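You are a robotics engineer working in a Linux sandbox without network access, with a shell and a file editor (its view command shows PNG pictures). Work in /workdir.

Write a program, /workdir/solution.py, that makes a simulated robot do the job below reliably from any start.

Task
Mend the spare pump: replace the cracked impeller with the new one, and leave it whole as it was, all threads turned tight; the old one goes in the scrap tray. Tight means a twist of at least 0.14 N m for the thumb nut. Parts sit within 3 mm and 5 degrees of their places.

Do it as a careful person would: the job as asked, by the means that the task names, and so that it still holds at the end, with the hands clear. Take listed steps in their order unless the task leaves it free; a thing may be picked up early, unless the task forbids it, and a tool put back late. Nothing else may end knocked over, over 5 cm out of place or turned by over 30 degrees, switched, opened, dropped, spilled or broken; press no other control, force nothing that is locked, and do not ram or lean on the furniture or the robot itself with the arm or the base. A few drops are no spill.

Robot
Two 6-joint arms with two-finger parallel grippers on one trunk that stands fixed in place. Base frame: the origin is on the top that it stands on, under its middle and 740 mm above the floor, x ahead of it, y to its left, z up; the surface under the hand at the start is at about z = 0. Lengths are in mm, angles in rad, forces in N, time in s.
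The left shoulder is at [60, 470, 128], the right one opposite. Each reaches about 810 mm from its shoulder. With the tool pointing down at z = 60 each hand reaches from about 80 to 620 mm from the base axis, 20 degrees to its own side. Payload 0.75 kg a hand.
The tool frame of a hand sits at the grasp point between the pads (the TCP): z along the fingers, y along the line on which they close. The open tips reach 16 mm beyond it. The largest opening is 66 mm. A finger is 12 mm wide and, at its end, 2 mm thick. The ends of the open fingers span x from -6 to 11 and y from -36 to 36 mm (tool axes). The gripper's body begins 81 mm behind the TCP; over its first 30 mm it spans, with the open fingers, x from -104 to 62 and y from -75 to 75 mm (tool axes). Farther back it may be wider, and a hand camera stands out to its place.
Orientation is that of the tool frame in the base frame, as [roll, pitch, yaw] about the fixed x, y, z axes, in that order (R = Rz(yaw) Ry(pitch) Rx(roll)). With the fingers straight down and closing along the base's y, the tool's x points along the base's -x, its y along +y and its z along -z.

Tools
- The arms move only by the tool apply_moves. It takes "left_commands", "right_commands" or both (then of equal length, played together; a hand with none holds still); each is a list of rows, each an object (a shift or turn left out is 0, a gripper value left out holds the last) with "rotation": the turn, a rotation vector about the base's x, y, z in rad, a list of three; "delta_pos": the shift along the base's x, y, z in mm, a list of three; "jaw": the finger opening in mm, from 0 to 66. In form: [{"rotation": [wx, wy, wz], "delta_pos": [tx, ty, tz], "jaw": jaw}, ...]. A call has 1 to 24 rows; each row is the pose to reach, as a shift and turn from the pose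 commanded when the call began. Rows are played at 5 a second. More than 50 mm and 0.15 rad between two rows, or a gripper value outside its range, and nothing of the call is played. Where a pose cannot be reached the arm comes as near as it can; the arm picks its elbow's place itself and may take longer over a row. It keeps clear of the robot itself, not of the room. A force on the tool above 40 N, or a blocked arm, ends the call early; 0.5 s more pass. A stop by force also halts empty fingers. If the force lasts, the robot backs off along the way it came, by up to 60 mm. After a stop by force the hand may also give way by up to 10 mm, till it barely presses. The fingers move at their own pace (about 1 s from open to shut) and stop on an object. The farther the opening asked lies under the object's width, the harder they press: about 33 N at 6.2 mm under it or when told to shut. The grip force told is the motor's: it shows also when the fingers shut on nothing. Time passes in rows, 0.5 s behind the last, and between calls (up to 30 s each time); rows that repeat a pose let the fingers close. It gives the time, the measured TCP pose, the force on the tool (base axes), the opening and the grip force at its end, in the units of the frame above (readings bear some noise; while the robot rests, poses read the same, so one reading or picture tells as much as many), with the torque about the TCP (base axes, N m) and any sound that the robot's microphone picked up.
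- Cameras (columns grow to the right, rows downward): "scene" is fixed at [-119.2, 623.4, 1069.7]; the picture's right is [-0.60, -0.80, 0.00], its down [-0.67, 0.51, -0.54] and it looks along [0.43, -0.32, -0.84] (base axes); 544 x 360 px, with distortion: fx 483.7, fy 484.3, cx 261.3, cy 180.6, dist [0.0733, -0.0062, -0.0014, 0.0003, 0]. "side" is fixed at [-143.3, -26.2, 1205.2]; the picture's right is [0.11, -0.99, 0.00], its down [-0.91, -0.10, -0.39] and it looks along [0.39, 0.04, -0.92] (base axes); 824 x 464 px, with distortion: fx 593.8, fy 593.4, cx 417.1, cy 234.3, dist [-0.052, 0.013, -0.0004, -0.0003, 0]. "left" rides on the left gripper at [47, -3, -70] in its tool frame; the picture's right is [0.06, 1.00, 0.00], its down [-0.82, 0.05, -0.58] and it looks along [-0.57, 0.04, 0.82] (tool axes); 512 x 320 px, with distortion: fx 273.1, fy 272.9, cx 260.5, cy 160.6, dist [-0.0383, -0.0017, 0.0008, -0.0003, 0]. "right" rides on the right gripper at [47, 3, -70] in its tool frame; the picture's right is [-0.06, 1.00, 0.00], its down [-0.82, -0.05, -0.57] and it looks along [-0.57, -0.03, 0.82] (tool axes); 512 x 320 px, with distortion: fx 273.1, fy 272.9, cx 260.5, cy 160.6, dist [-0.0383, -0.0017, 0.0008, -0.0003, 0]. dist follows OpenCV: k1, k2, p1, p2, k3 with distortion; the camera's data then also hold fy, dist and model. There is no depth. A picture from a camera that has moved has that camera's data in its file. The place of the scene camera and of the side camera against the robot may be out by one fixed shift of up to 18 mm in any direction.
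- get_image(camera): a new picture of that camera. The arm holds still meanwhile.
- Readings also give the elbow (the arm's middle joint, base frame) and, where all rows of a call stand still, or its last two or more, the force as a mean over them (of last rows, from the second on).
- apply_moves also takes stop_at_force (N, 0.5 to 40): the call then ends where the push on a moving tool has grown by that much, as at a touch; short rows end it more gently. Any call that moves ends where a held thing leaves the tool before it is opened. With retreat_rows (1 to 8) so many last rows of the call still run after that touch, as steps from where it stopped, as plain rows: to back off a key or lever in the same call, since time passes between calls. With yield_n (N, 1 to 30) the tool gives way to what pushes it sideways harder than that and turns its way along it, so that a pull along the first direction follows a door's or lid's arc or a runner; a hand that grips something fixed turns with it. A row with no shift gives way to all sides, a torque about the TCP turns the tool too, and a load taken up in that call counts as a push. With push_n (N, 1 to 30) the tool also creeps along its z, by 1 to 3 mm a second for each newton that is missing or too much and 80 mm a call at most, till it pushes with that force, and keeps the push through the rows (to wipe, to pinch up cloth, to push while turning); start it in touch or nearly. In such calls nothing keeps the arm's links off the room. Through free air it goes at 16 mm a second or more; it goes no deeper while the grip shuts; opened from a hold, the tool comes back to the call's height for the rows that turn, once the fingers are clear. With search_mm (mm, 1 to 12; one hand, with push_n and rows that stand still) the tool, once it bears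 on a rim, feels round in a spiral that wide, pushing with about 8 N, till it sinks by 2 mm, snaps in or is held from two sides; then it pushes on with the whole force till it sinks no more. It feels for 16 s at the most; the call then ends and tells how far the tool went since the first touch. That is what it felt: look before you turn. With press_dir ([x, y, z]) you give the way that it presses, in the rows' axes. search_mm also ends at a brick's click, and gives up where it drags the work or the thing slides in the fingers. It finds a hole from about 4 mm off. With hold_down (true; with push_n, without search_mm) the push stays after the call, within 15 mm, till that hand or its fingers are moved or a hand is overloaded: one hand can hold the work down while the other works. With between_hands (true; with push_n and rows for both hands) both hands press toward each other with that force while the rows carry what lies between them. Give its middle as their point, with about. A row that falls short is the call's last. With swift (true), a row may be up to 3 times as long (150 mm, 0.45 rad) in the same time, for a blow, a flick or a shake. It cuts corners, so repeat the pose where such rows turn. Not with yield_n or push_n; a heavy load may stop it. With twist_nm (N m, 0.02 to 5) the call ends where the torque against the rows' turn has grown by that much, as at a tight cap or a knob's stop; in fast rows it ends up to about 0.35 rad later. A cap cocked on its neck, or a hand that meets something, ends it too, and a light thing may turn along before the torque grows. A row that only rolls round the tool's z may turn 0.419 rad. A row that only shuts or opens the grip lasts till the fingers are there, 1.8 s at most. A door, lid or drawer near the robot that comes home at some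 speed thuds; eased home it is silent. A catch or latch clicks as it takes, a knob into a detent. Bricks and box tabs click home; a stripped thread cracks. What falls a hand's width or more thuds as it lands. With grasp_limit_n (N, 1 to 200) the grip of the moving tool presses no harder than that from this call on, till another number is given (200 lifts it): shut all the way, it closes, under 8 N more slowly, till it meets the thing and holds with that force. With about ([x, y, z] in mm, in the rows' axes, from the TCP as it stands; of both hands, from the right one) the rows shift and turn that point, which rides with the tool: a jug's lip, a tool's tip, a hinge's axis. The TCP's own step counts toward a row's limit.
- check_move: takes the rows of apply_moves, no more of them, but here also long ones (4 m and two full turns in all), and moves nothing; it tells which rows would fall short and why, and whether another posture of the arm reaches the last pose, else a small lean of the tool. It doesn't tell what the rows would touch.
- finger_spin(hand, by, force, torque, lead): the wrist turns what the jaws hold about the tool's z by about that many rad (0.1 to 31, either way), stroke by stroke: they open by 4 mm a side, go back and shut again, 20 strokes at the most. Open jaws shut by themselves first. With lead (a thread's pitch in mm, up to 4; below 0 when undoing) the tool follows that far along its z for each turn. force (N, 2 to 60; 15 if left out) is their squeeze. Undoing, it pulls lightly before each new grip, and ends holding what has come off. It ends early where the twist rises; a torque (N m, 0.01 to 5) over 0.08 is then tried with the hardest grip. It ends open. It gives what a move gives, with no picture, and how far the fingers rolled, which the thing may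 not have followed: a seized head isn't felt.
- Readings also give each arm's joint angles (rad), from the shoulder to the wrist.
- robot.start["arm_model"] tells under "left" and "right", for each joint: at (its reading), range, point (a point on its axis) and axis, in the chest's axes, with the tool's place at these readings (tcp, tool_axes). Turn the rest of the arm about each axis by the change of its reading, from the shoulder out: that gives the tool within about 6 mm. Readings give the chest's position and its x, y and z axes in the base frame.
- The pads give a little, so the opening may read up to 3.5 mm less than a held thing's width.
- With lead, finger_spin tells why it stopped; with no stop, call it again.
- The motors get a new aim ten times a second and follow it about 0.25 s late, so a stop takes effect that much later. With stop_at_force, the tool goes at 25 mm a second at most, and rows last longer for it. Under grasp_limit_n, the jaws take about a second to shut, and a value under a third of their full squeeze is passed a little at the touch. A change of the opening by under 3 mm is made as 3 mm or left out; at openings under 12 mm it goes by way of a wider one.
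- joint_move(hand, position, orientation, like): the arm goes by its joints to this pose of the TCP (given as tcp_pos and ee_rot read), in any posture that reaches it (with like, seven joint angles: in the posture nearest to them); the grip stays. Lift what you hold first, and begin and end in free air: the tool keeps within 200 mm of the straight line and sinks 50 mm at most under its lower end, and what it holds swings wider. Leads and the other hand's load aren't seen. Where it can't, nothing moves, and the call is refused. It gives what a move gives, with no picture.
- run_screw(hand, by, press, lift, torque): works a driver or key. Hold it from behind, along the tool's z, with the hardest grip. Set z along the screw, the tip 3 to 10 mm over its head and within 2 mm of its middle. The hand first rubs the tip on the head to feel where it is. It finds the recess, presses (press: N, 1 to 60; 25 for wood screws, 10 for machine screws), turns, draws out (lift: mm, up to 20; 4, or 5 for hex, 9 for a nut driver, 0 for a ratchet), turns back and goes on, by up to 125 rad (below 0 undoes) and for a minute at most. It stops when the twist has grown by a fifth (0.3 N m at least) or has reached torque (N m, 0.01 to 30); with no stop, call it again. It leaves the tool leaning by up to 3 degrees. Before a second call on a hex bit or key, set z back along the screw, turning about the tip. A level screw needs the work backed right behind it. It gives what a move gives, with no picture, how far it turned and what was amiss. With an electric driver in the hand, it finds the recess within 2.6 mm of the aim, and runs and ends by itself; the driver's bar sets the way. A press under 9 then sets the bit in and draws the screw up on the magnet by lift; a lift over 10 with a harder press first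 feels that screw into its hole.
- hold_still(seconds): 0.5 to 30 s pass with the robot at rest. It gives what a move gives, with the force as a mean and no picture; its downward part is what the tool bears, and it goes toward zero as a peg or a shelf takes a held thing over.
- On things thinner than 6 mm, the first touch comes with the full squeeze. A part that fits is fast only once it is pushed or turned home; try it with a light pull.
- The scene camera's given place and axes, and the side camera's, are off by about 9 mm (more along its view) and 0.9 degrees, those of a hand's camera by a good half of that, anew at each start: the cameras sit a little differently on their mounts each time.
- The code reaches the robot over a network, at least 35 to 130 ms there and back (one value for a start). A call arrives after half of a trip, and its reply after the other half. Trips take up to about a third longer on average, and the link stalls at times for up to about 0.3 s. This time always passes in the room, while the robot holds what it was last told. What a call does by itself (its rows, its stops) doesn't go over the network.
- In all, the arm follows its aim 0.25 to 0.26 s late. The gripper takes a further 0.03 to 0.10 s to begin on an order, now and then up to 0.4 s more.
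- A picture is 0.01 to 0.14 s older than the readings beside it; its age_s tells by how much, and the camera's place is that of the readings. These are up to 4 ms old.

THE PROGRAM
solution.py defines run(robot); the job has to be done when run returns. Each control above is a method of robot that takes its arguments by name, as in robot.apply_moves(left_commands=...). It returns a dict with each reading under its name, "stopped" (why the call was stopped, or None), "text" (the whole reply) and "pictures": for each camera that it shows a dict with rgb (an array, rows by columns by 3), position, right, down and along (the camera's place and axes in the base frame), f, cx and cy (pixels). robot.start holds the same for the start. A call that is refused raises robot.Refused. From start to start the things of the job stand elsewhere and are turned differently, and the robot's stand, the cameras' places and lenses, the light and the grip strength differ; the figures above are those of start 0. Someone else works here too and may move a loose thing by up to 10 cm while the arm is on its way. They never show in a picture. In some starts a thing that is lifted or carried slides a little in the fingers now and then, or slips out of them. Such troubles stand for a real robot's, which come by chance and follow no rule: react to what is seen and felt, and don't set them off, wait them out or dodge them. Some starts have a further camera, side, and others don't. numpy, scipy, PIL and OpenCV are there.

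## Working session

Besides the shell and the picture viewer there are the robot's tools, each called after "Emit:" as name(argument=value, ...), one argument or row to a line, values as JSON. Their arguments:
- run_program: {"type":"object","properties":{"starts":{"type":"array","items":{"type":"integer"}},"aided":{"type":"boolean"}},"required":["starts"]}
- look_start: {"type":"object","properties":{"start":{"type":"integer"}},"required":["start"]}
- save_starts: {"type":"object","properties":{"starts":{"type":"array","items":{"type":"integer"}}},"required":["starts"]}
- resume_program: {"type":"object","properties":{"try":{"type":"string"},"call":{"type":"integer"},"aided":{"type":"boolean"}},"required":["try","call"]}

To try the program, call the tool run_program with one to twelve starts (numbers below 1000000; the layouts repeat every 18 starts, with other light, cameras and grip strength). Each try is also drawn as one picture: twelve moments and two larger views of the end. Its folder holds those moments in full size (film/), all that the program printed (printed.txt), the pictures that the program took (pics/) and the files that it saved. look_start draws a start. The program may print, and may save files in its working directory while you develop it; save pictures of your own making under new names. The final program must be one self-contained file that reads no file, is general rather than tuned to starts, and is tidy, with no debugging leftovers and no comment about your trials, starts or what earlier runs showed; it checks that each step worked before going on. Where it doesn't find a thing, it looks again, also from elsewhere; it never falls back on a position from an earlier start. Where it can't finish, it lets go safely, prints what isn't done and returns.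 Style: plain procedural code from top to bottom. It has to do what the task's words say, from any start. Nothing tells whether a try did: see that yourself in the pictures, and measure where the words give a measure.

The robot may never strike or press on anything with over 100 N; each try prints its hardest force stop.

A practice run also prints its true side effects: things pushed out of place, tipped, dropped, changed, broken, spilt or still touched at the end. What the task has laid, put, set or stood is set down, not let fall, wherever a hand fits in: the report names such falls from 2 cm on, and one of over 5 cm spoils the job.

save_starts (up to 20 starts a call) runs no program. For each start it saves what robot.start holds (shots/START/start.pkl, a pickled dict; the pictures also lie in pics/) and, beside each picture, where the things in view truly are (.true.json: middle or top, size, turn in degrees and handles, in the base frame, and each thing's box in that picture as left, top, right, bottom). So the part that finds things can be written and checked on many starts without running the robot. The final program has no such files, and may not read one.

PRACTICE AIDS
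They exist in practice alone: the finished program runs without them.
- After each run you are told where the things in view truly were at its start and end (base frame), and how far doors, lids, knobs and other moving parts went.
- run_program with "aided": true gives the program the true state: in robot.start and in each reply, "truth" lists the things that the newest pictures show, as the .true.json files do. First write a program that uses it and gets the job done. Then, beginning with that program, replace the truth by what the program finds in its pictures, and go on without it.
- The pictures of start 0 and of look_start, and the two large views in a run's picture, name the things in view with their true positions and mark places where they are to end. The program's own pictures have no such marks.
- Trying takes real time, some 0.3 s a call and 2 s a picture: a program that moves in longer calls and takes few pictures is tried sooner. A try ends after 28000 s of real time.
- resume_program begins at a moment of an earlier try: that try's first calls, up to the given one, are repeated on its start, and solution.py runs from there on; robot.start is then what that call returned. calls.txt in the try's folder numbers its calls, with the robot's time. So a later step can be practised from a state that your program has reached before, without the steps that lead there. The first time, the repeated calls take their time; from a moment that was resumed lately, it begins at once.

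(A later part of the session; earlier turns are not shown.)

View /tmp/all_20015.png

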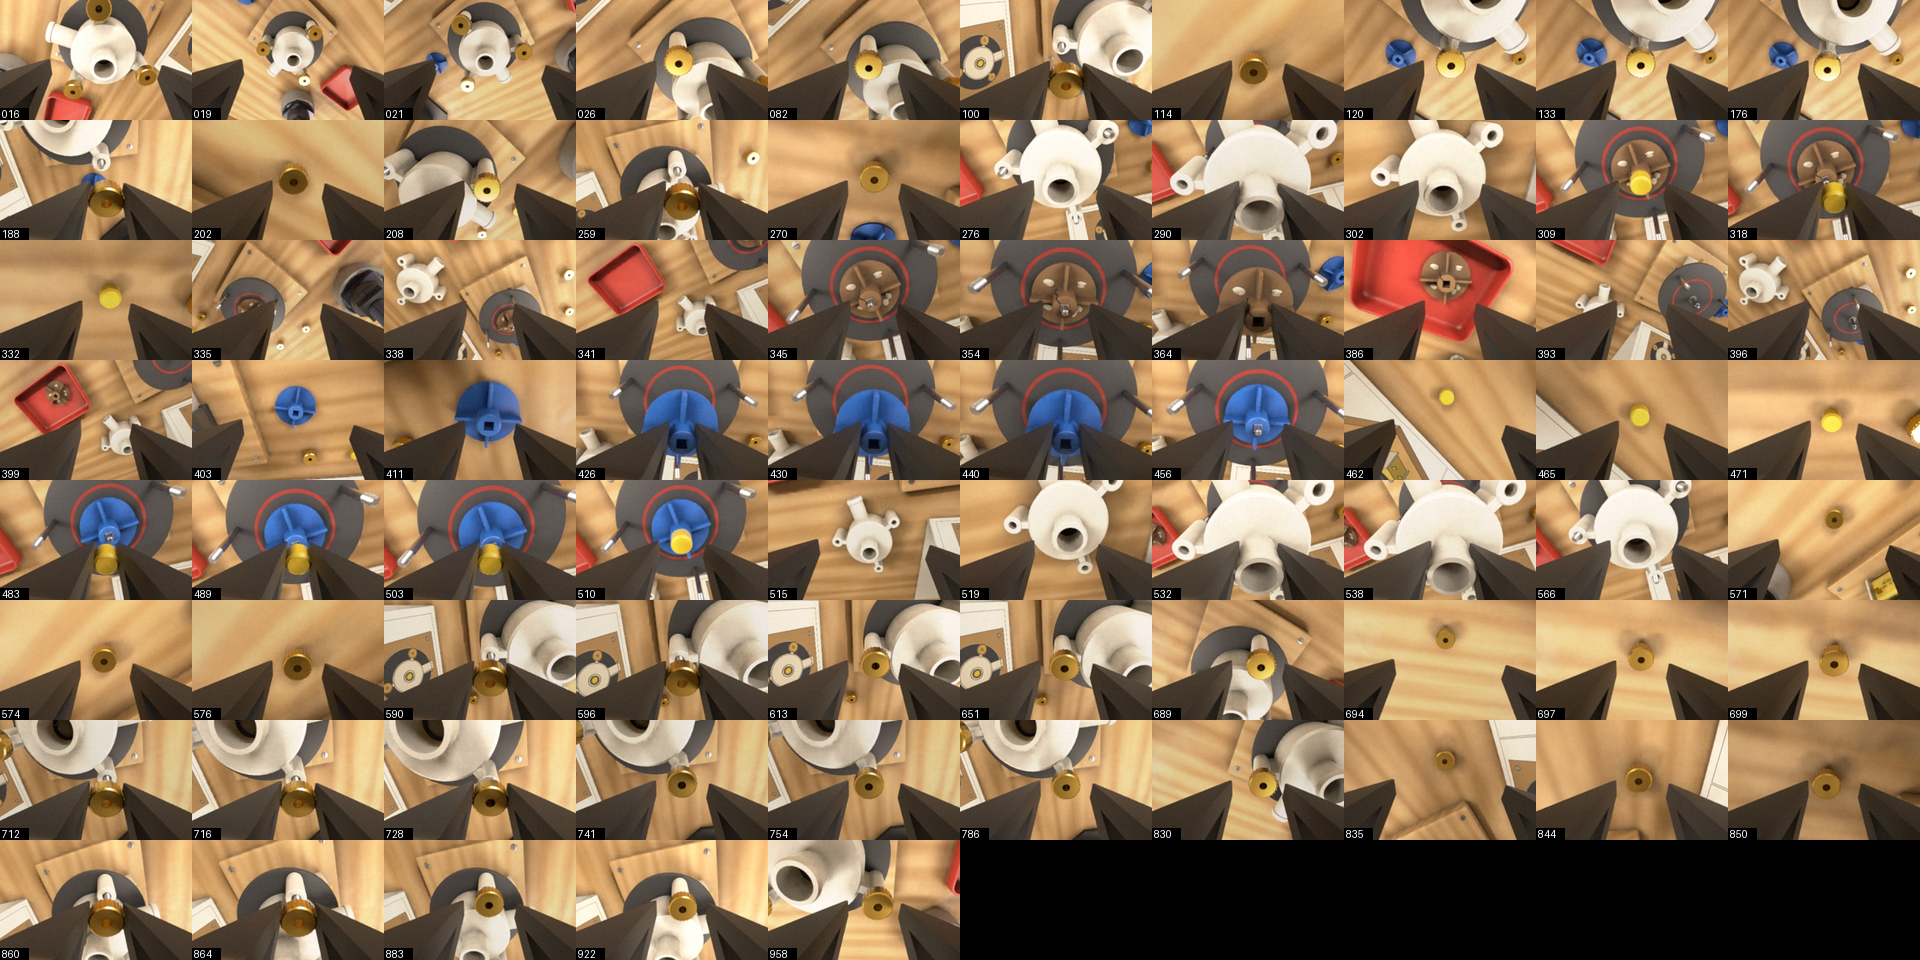

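View /tmp/all_20008.png

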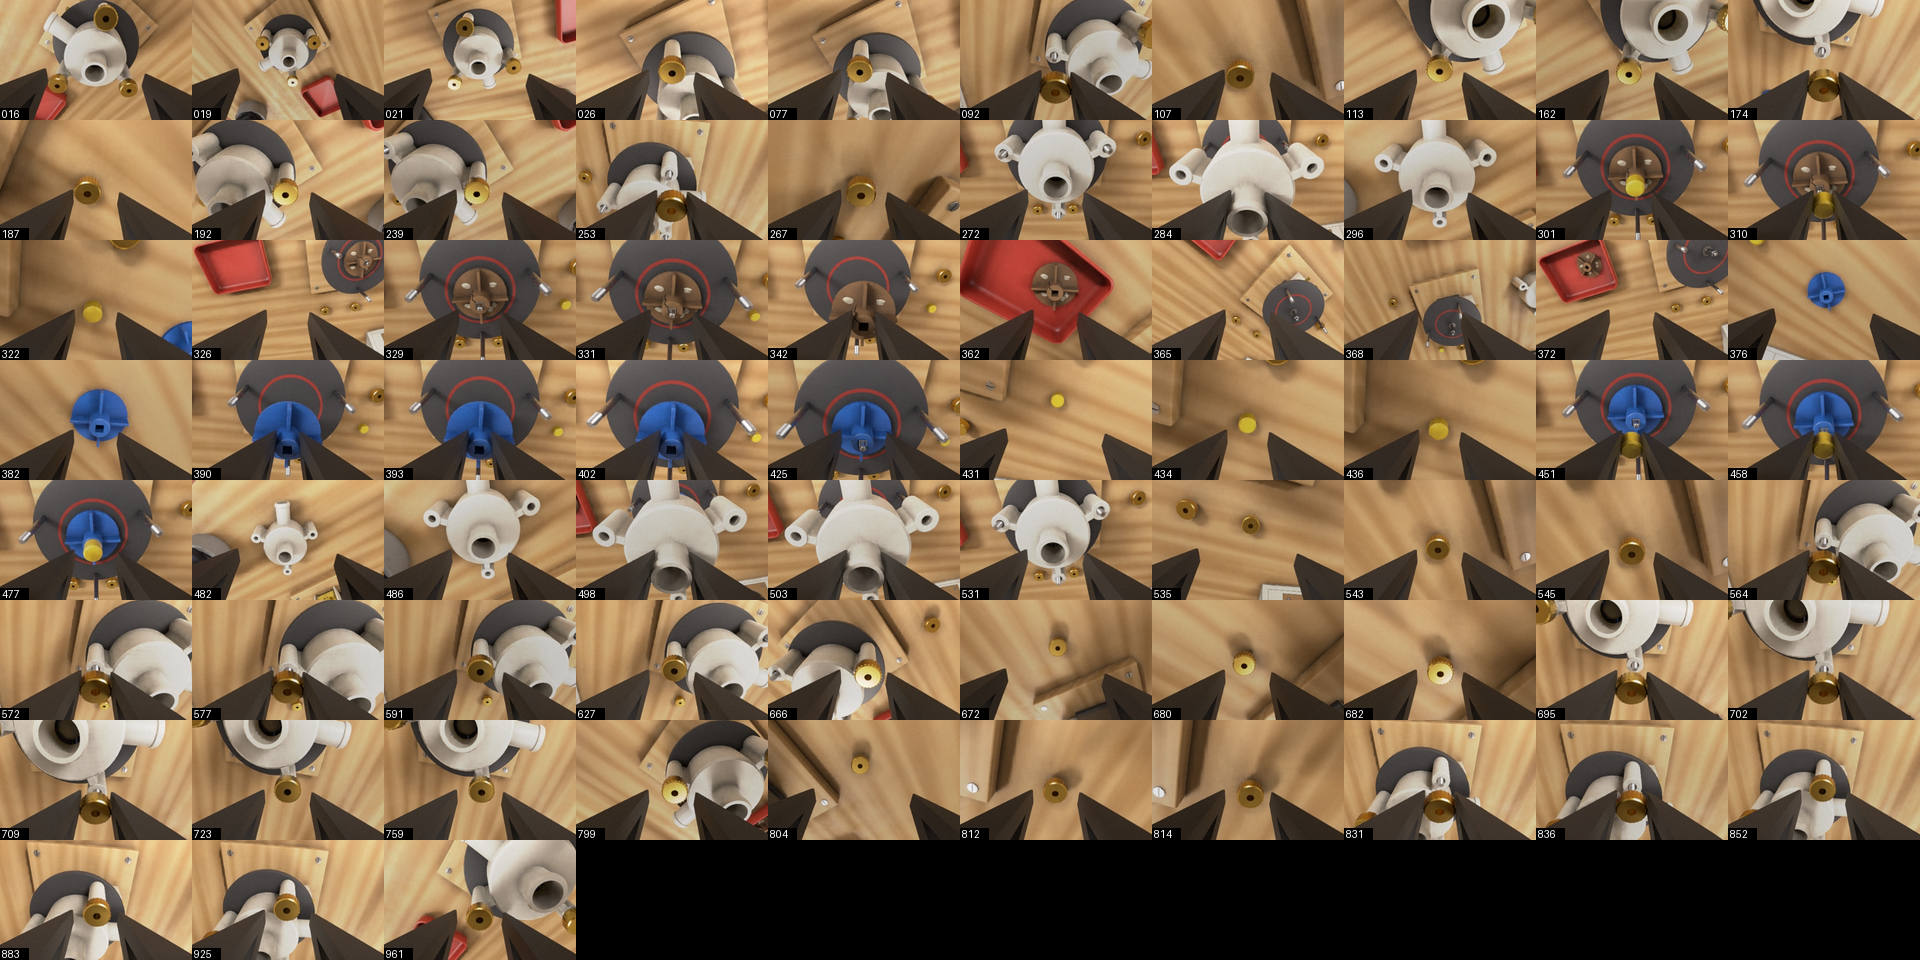

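View /tmp/all_20001.png

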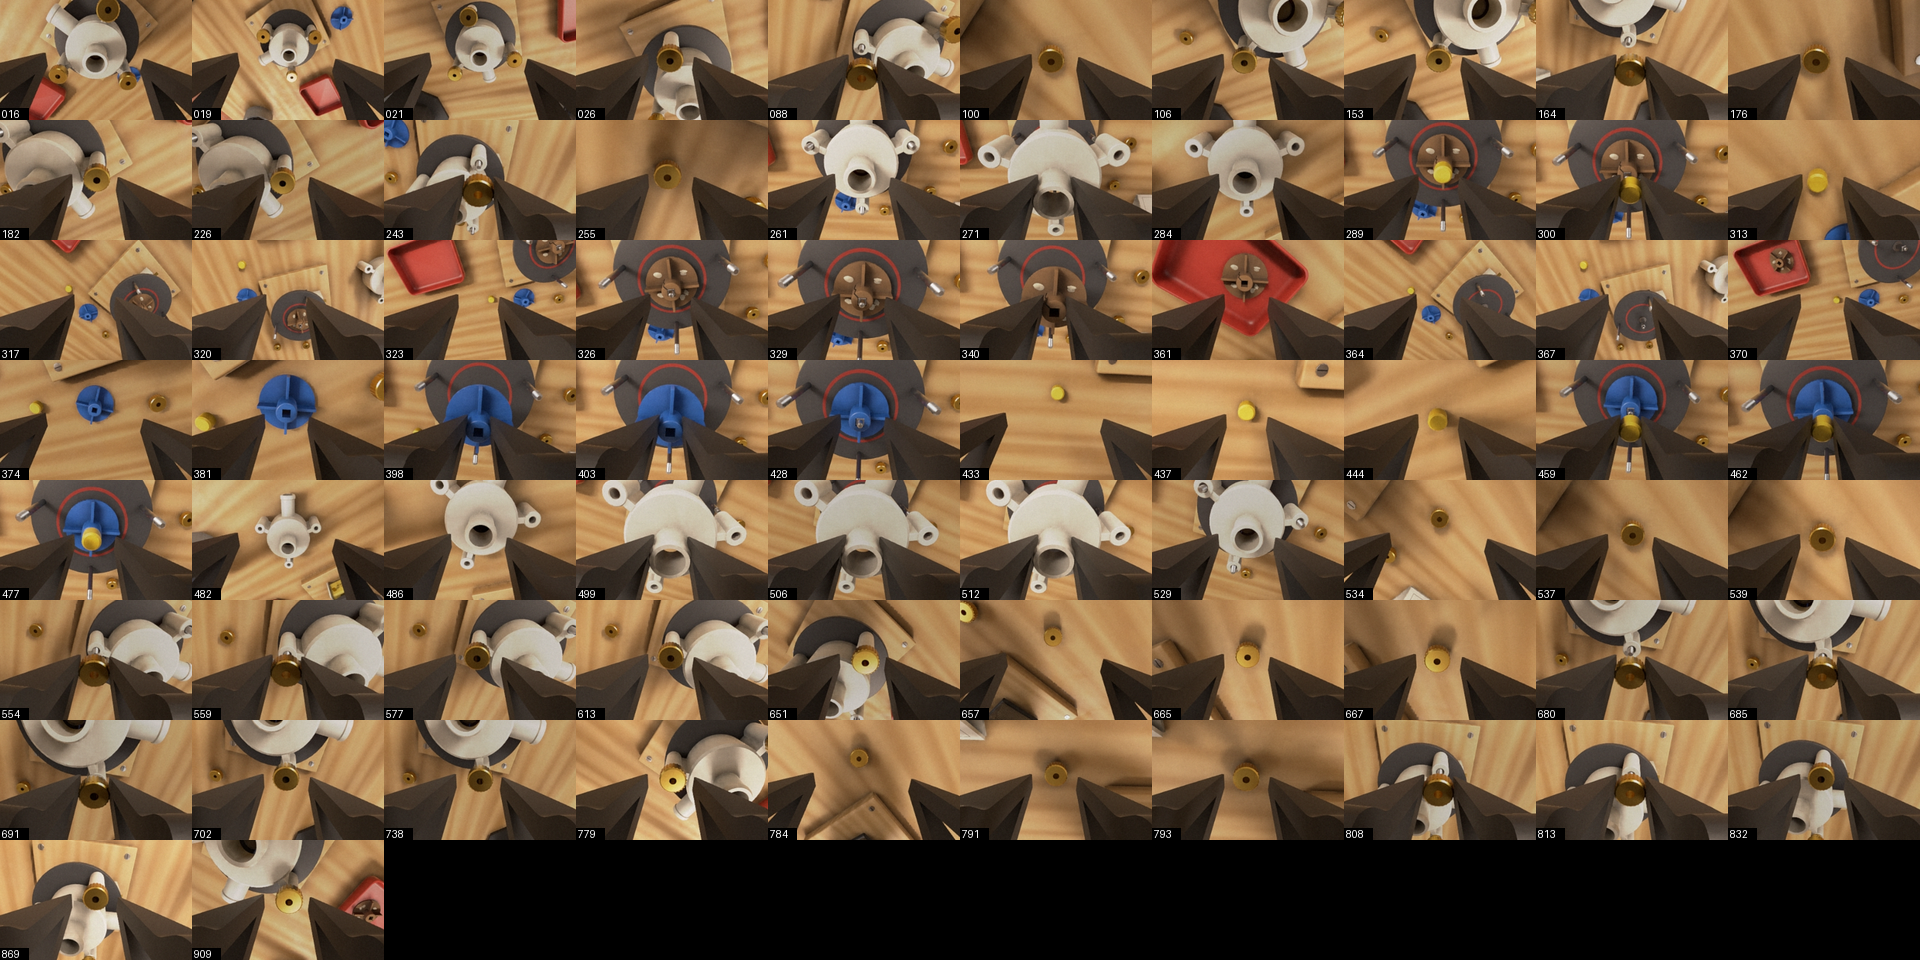

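View /tmp/all_20002.png

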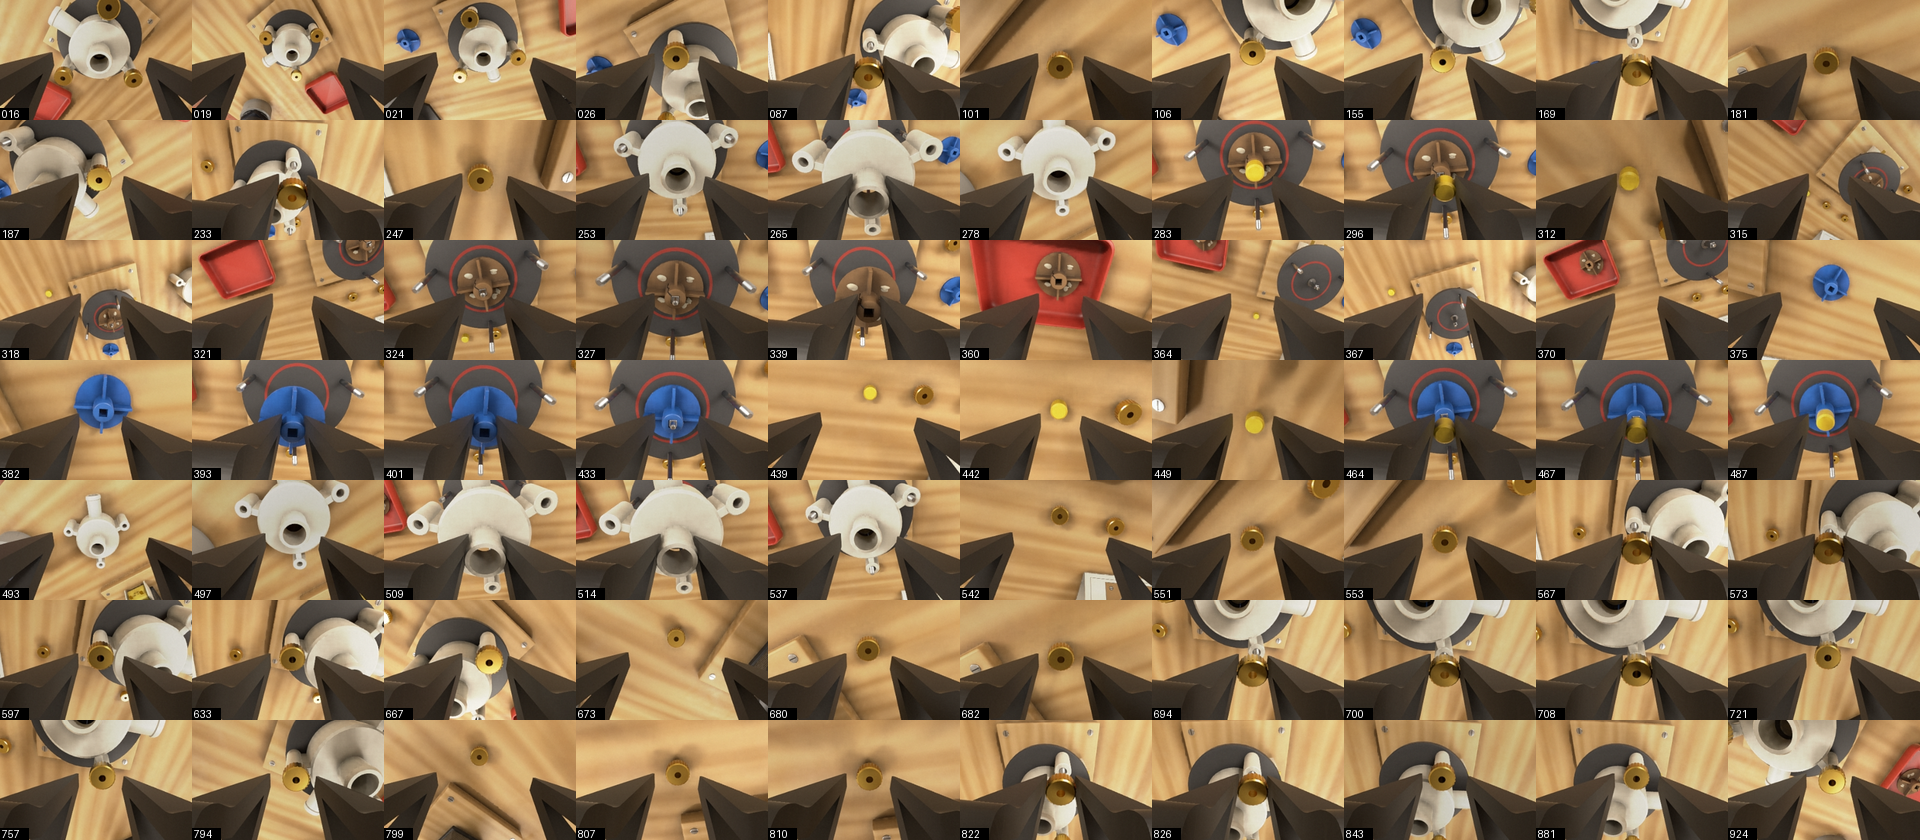

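View /tmp/all_20004.png

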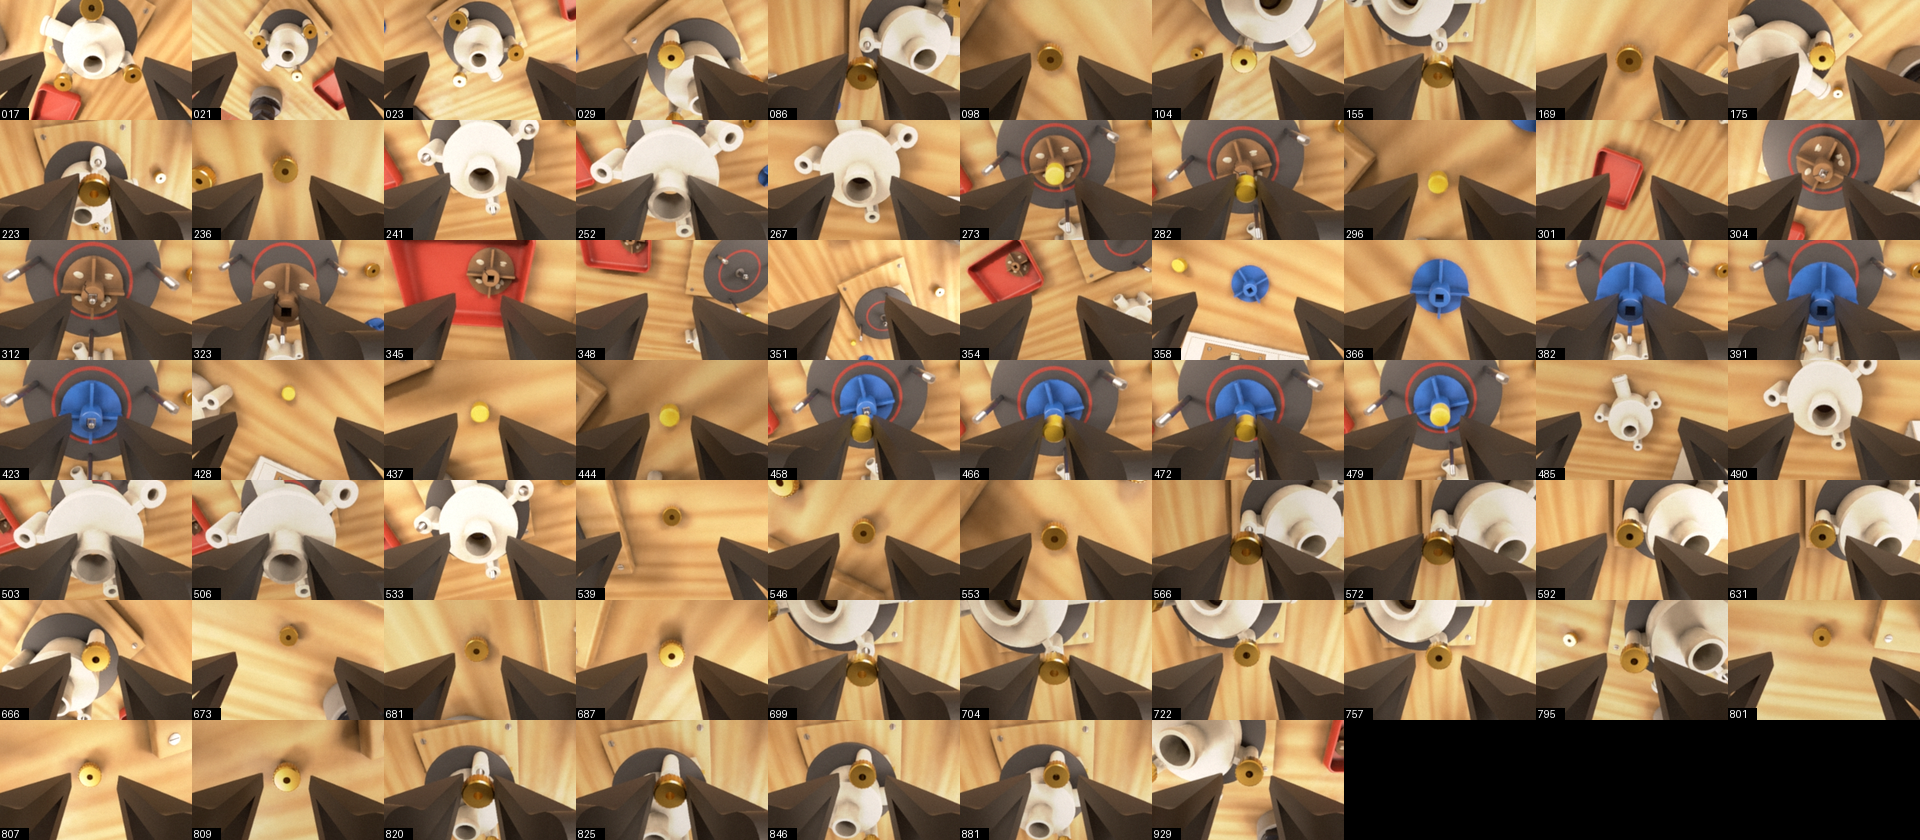

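View /tmp/all_20017.png

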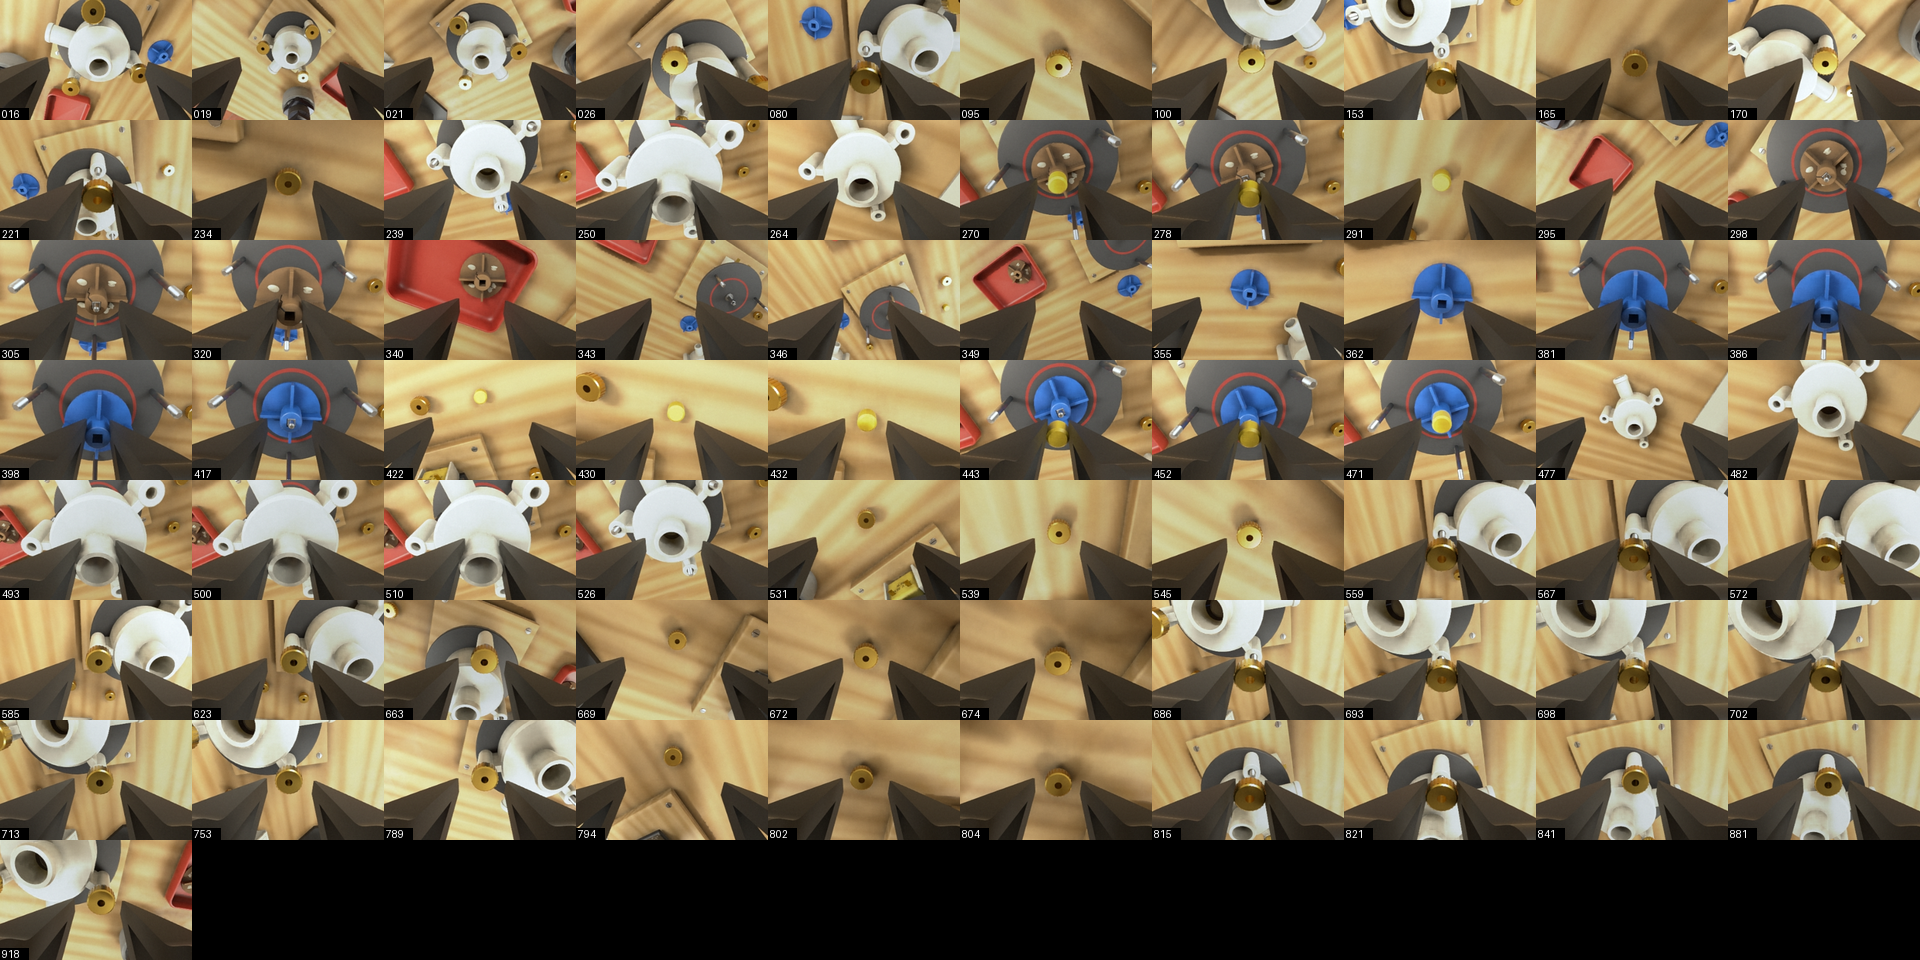

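View /tmp/all_20014.png

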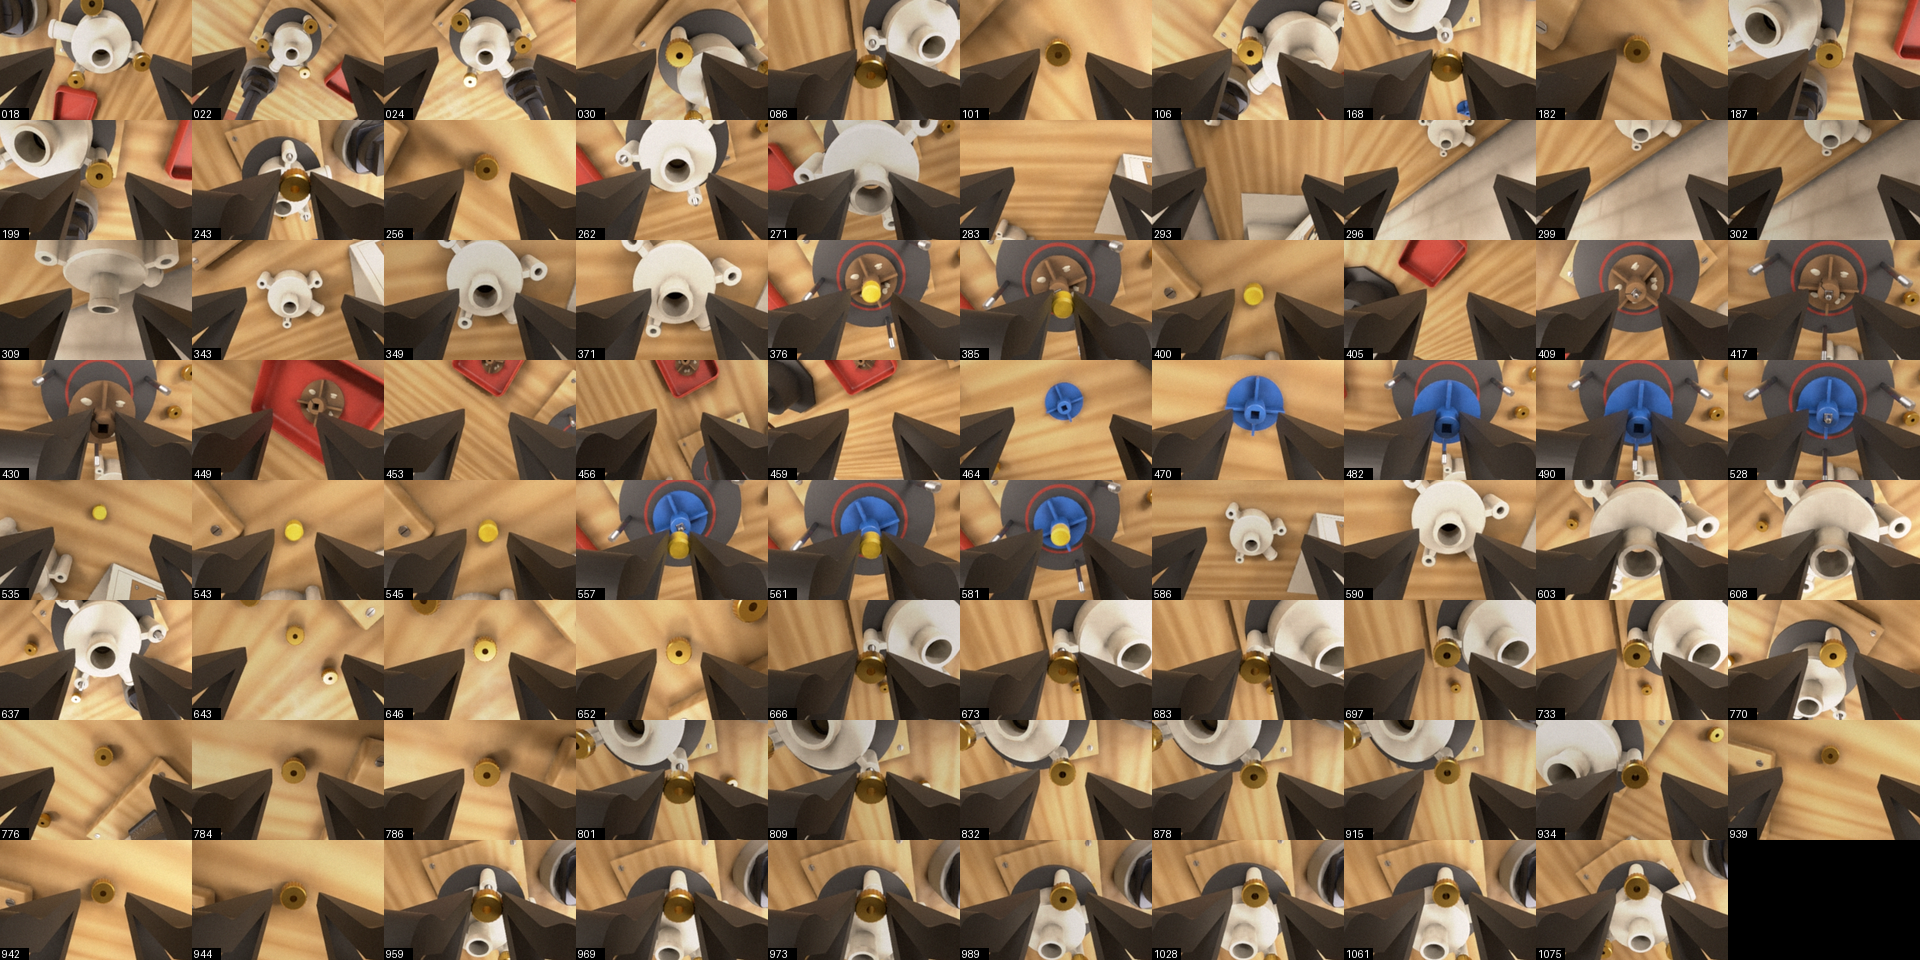

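View /tmp/all_20016.png

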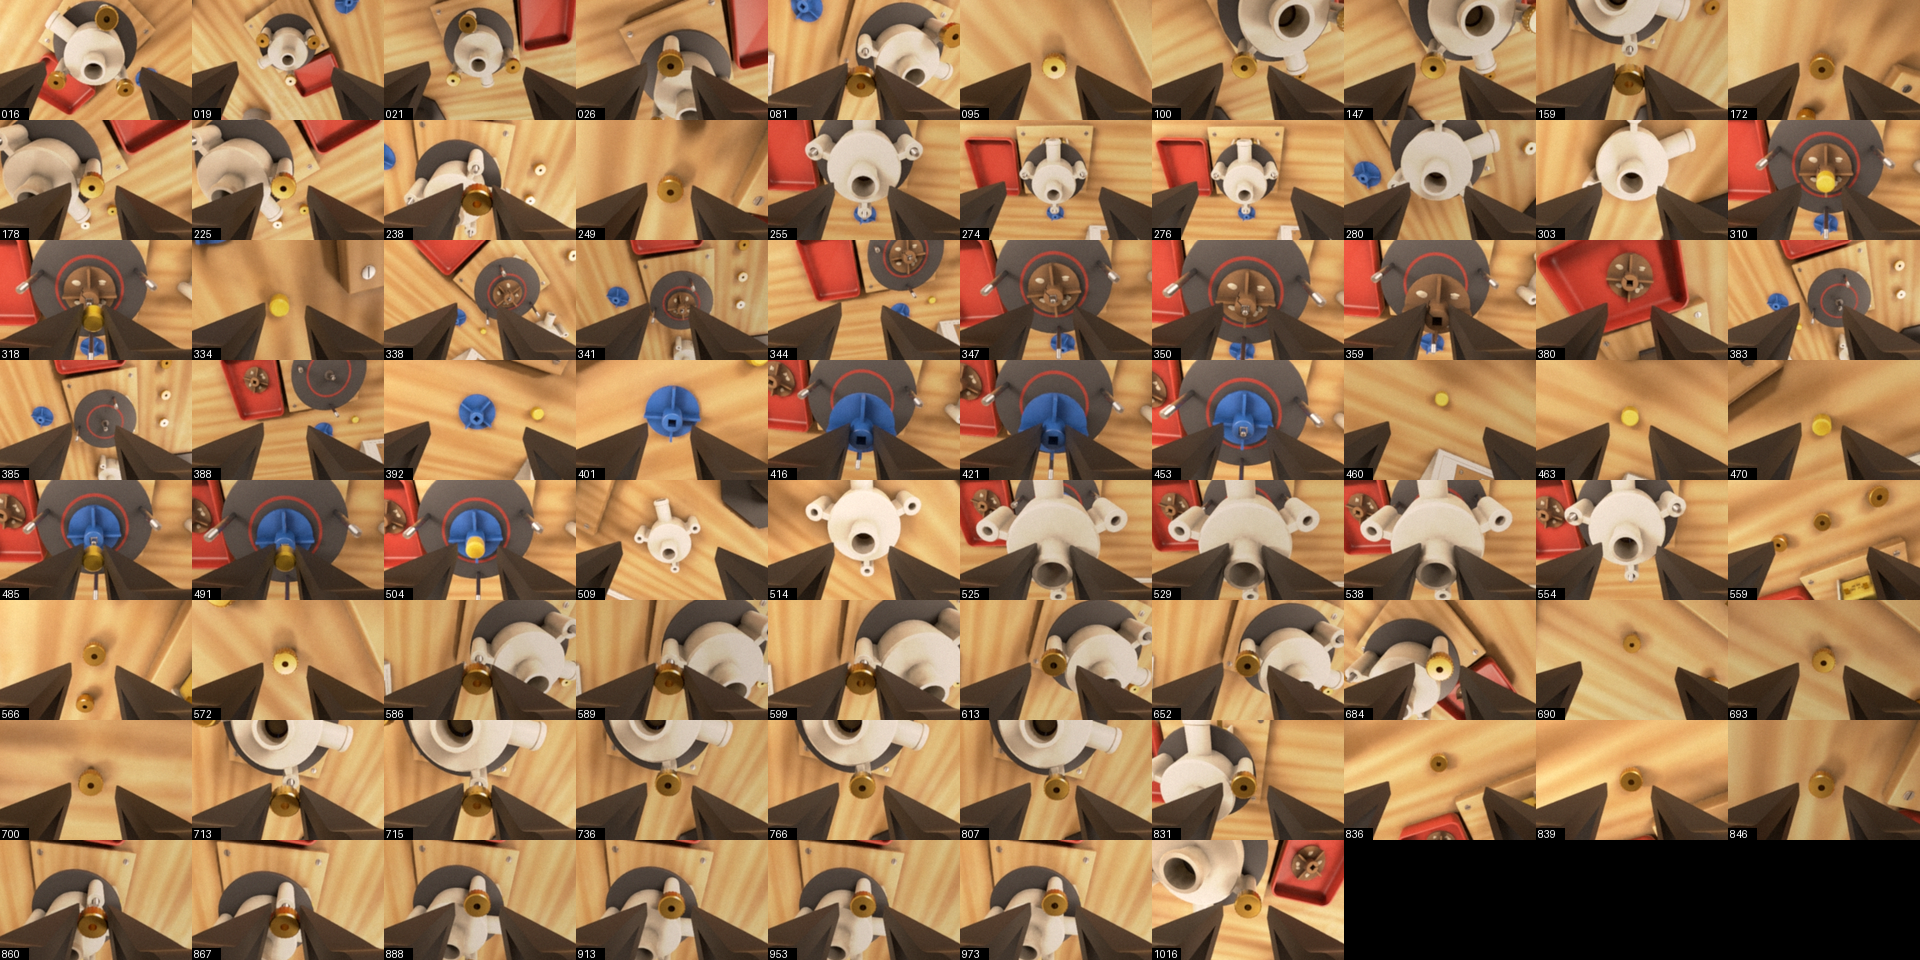

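View /tmp/all_20028.png

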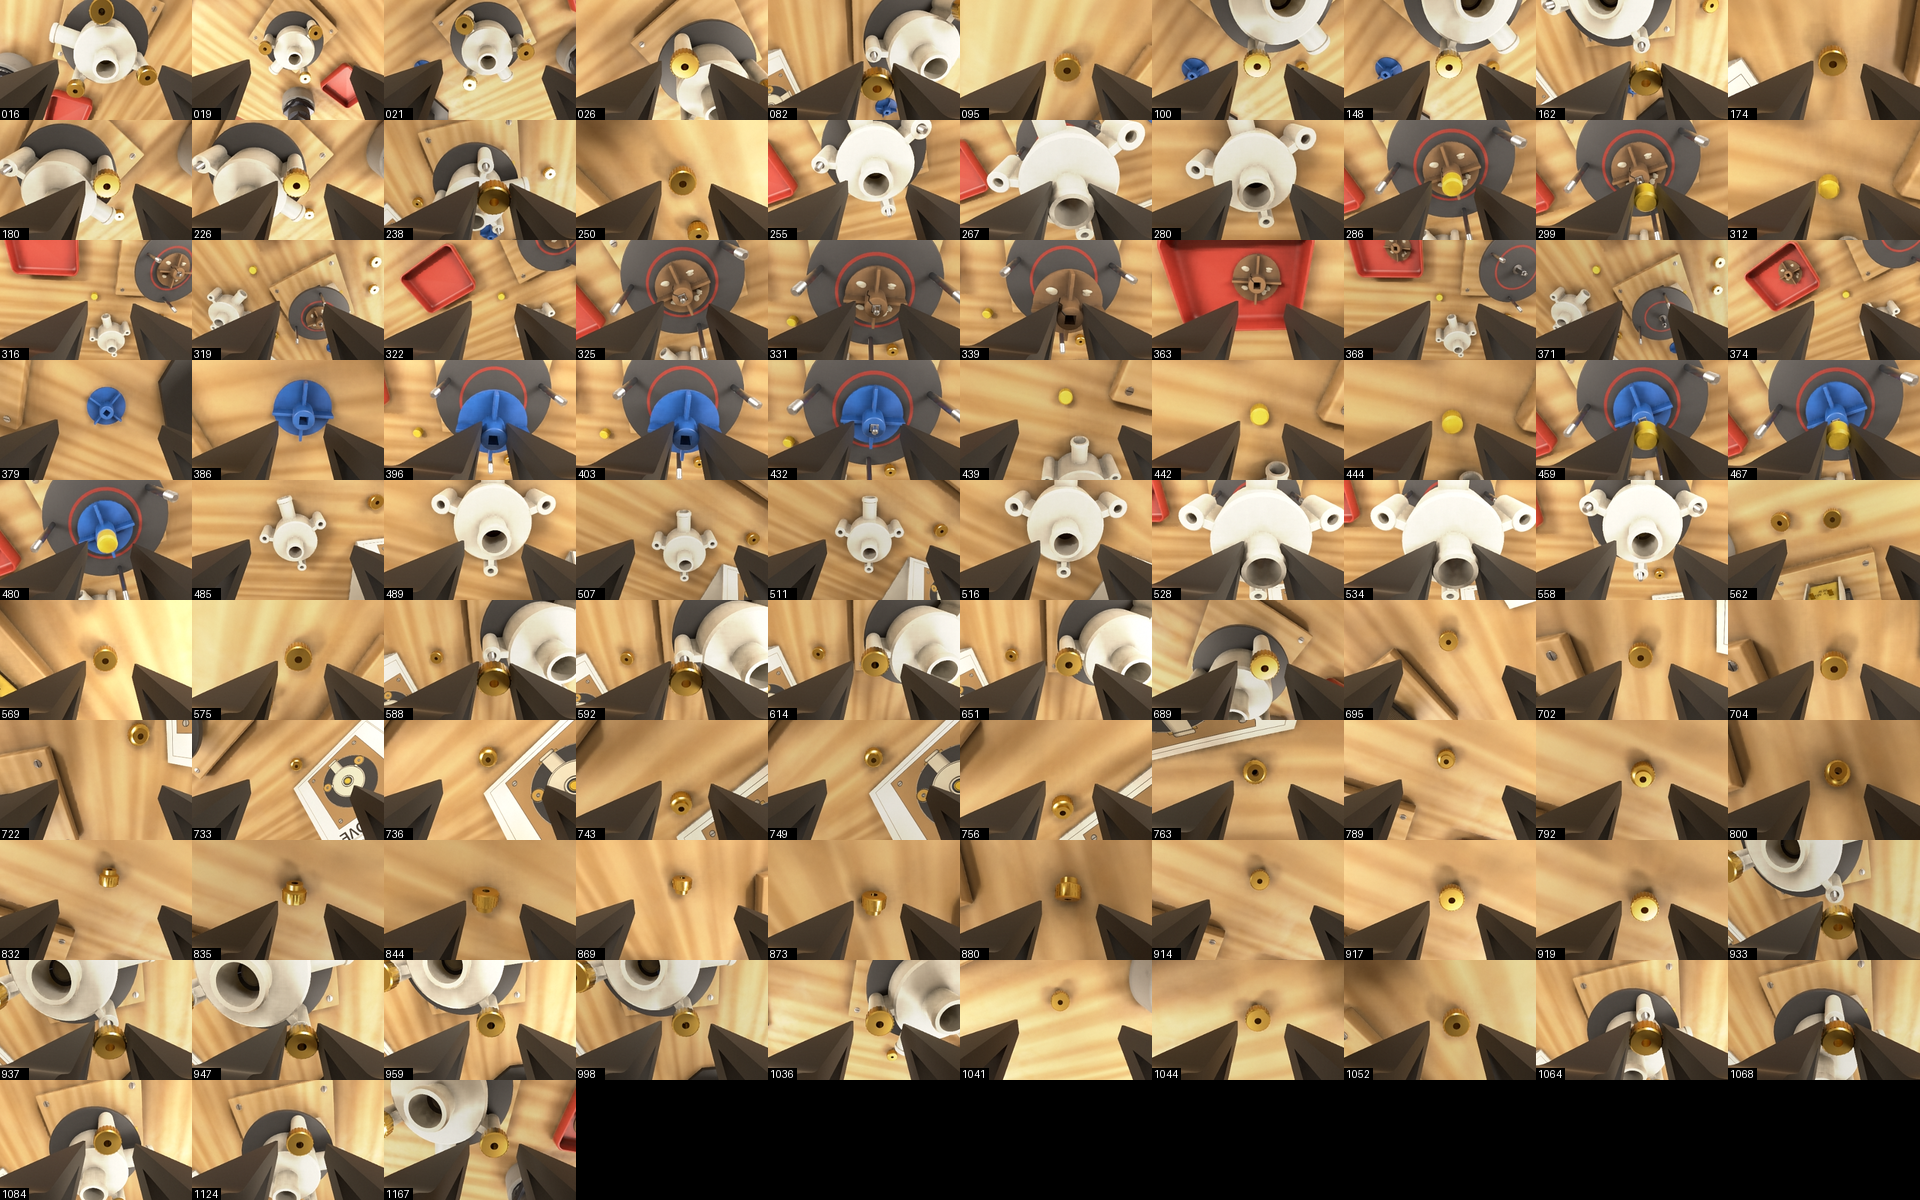

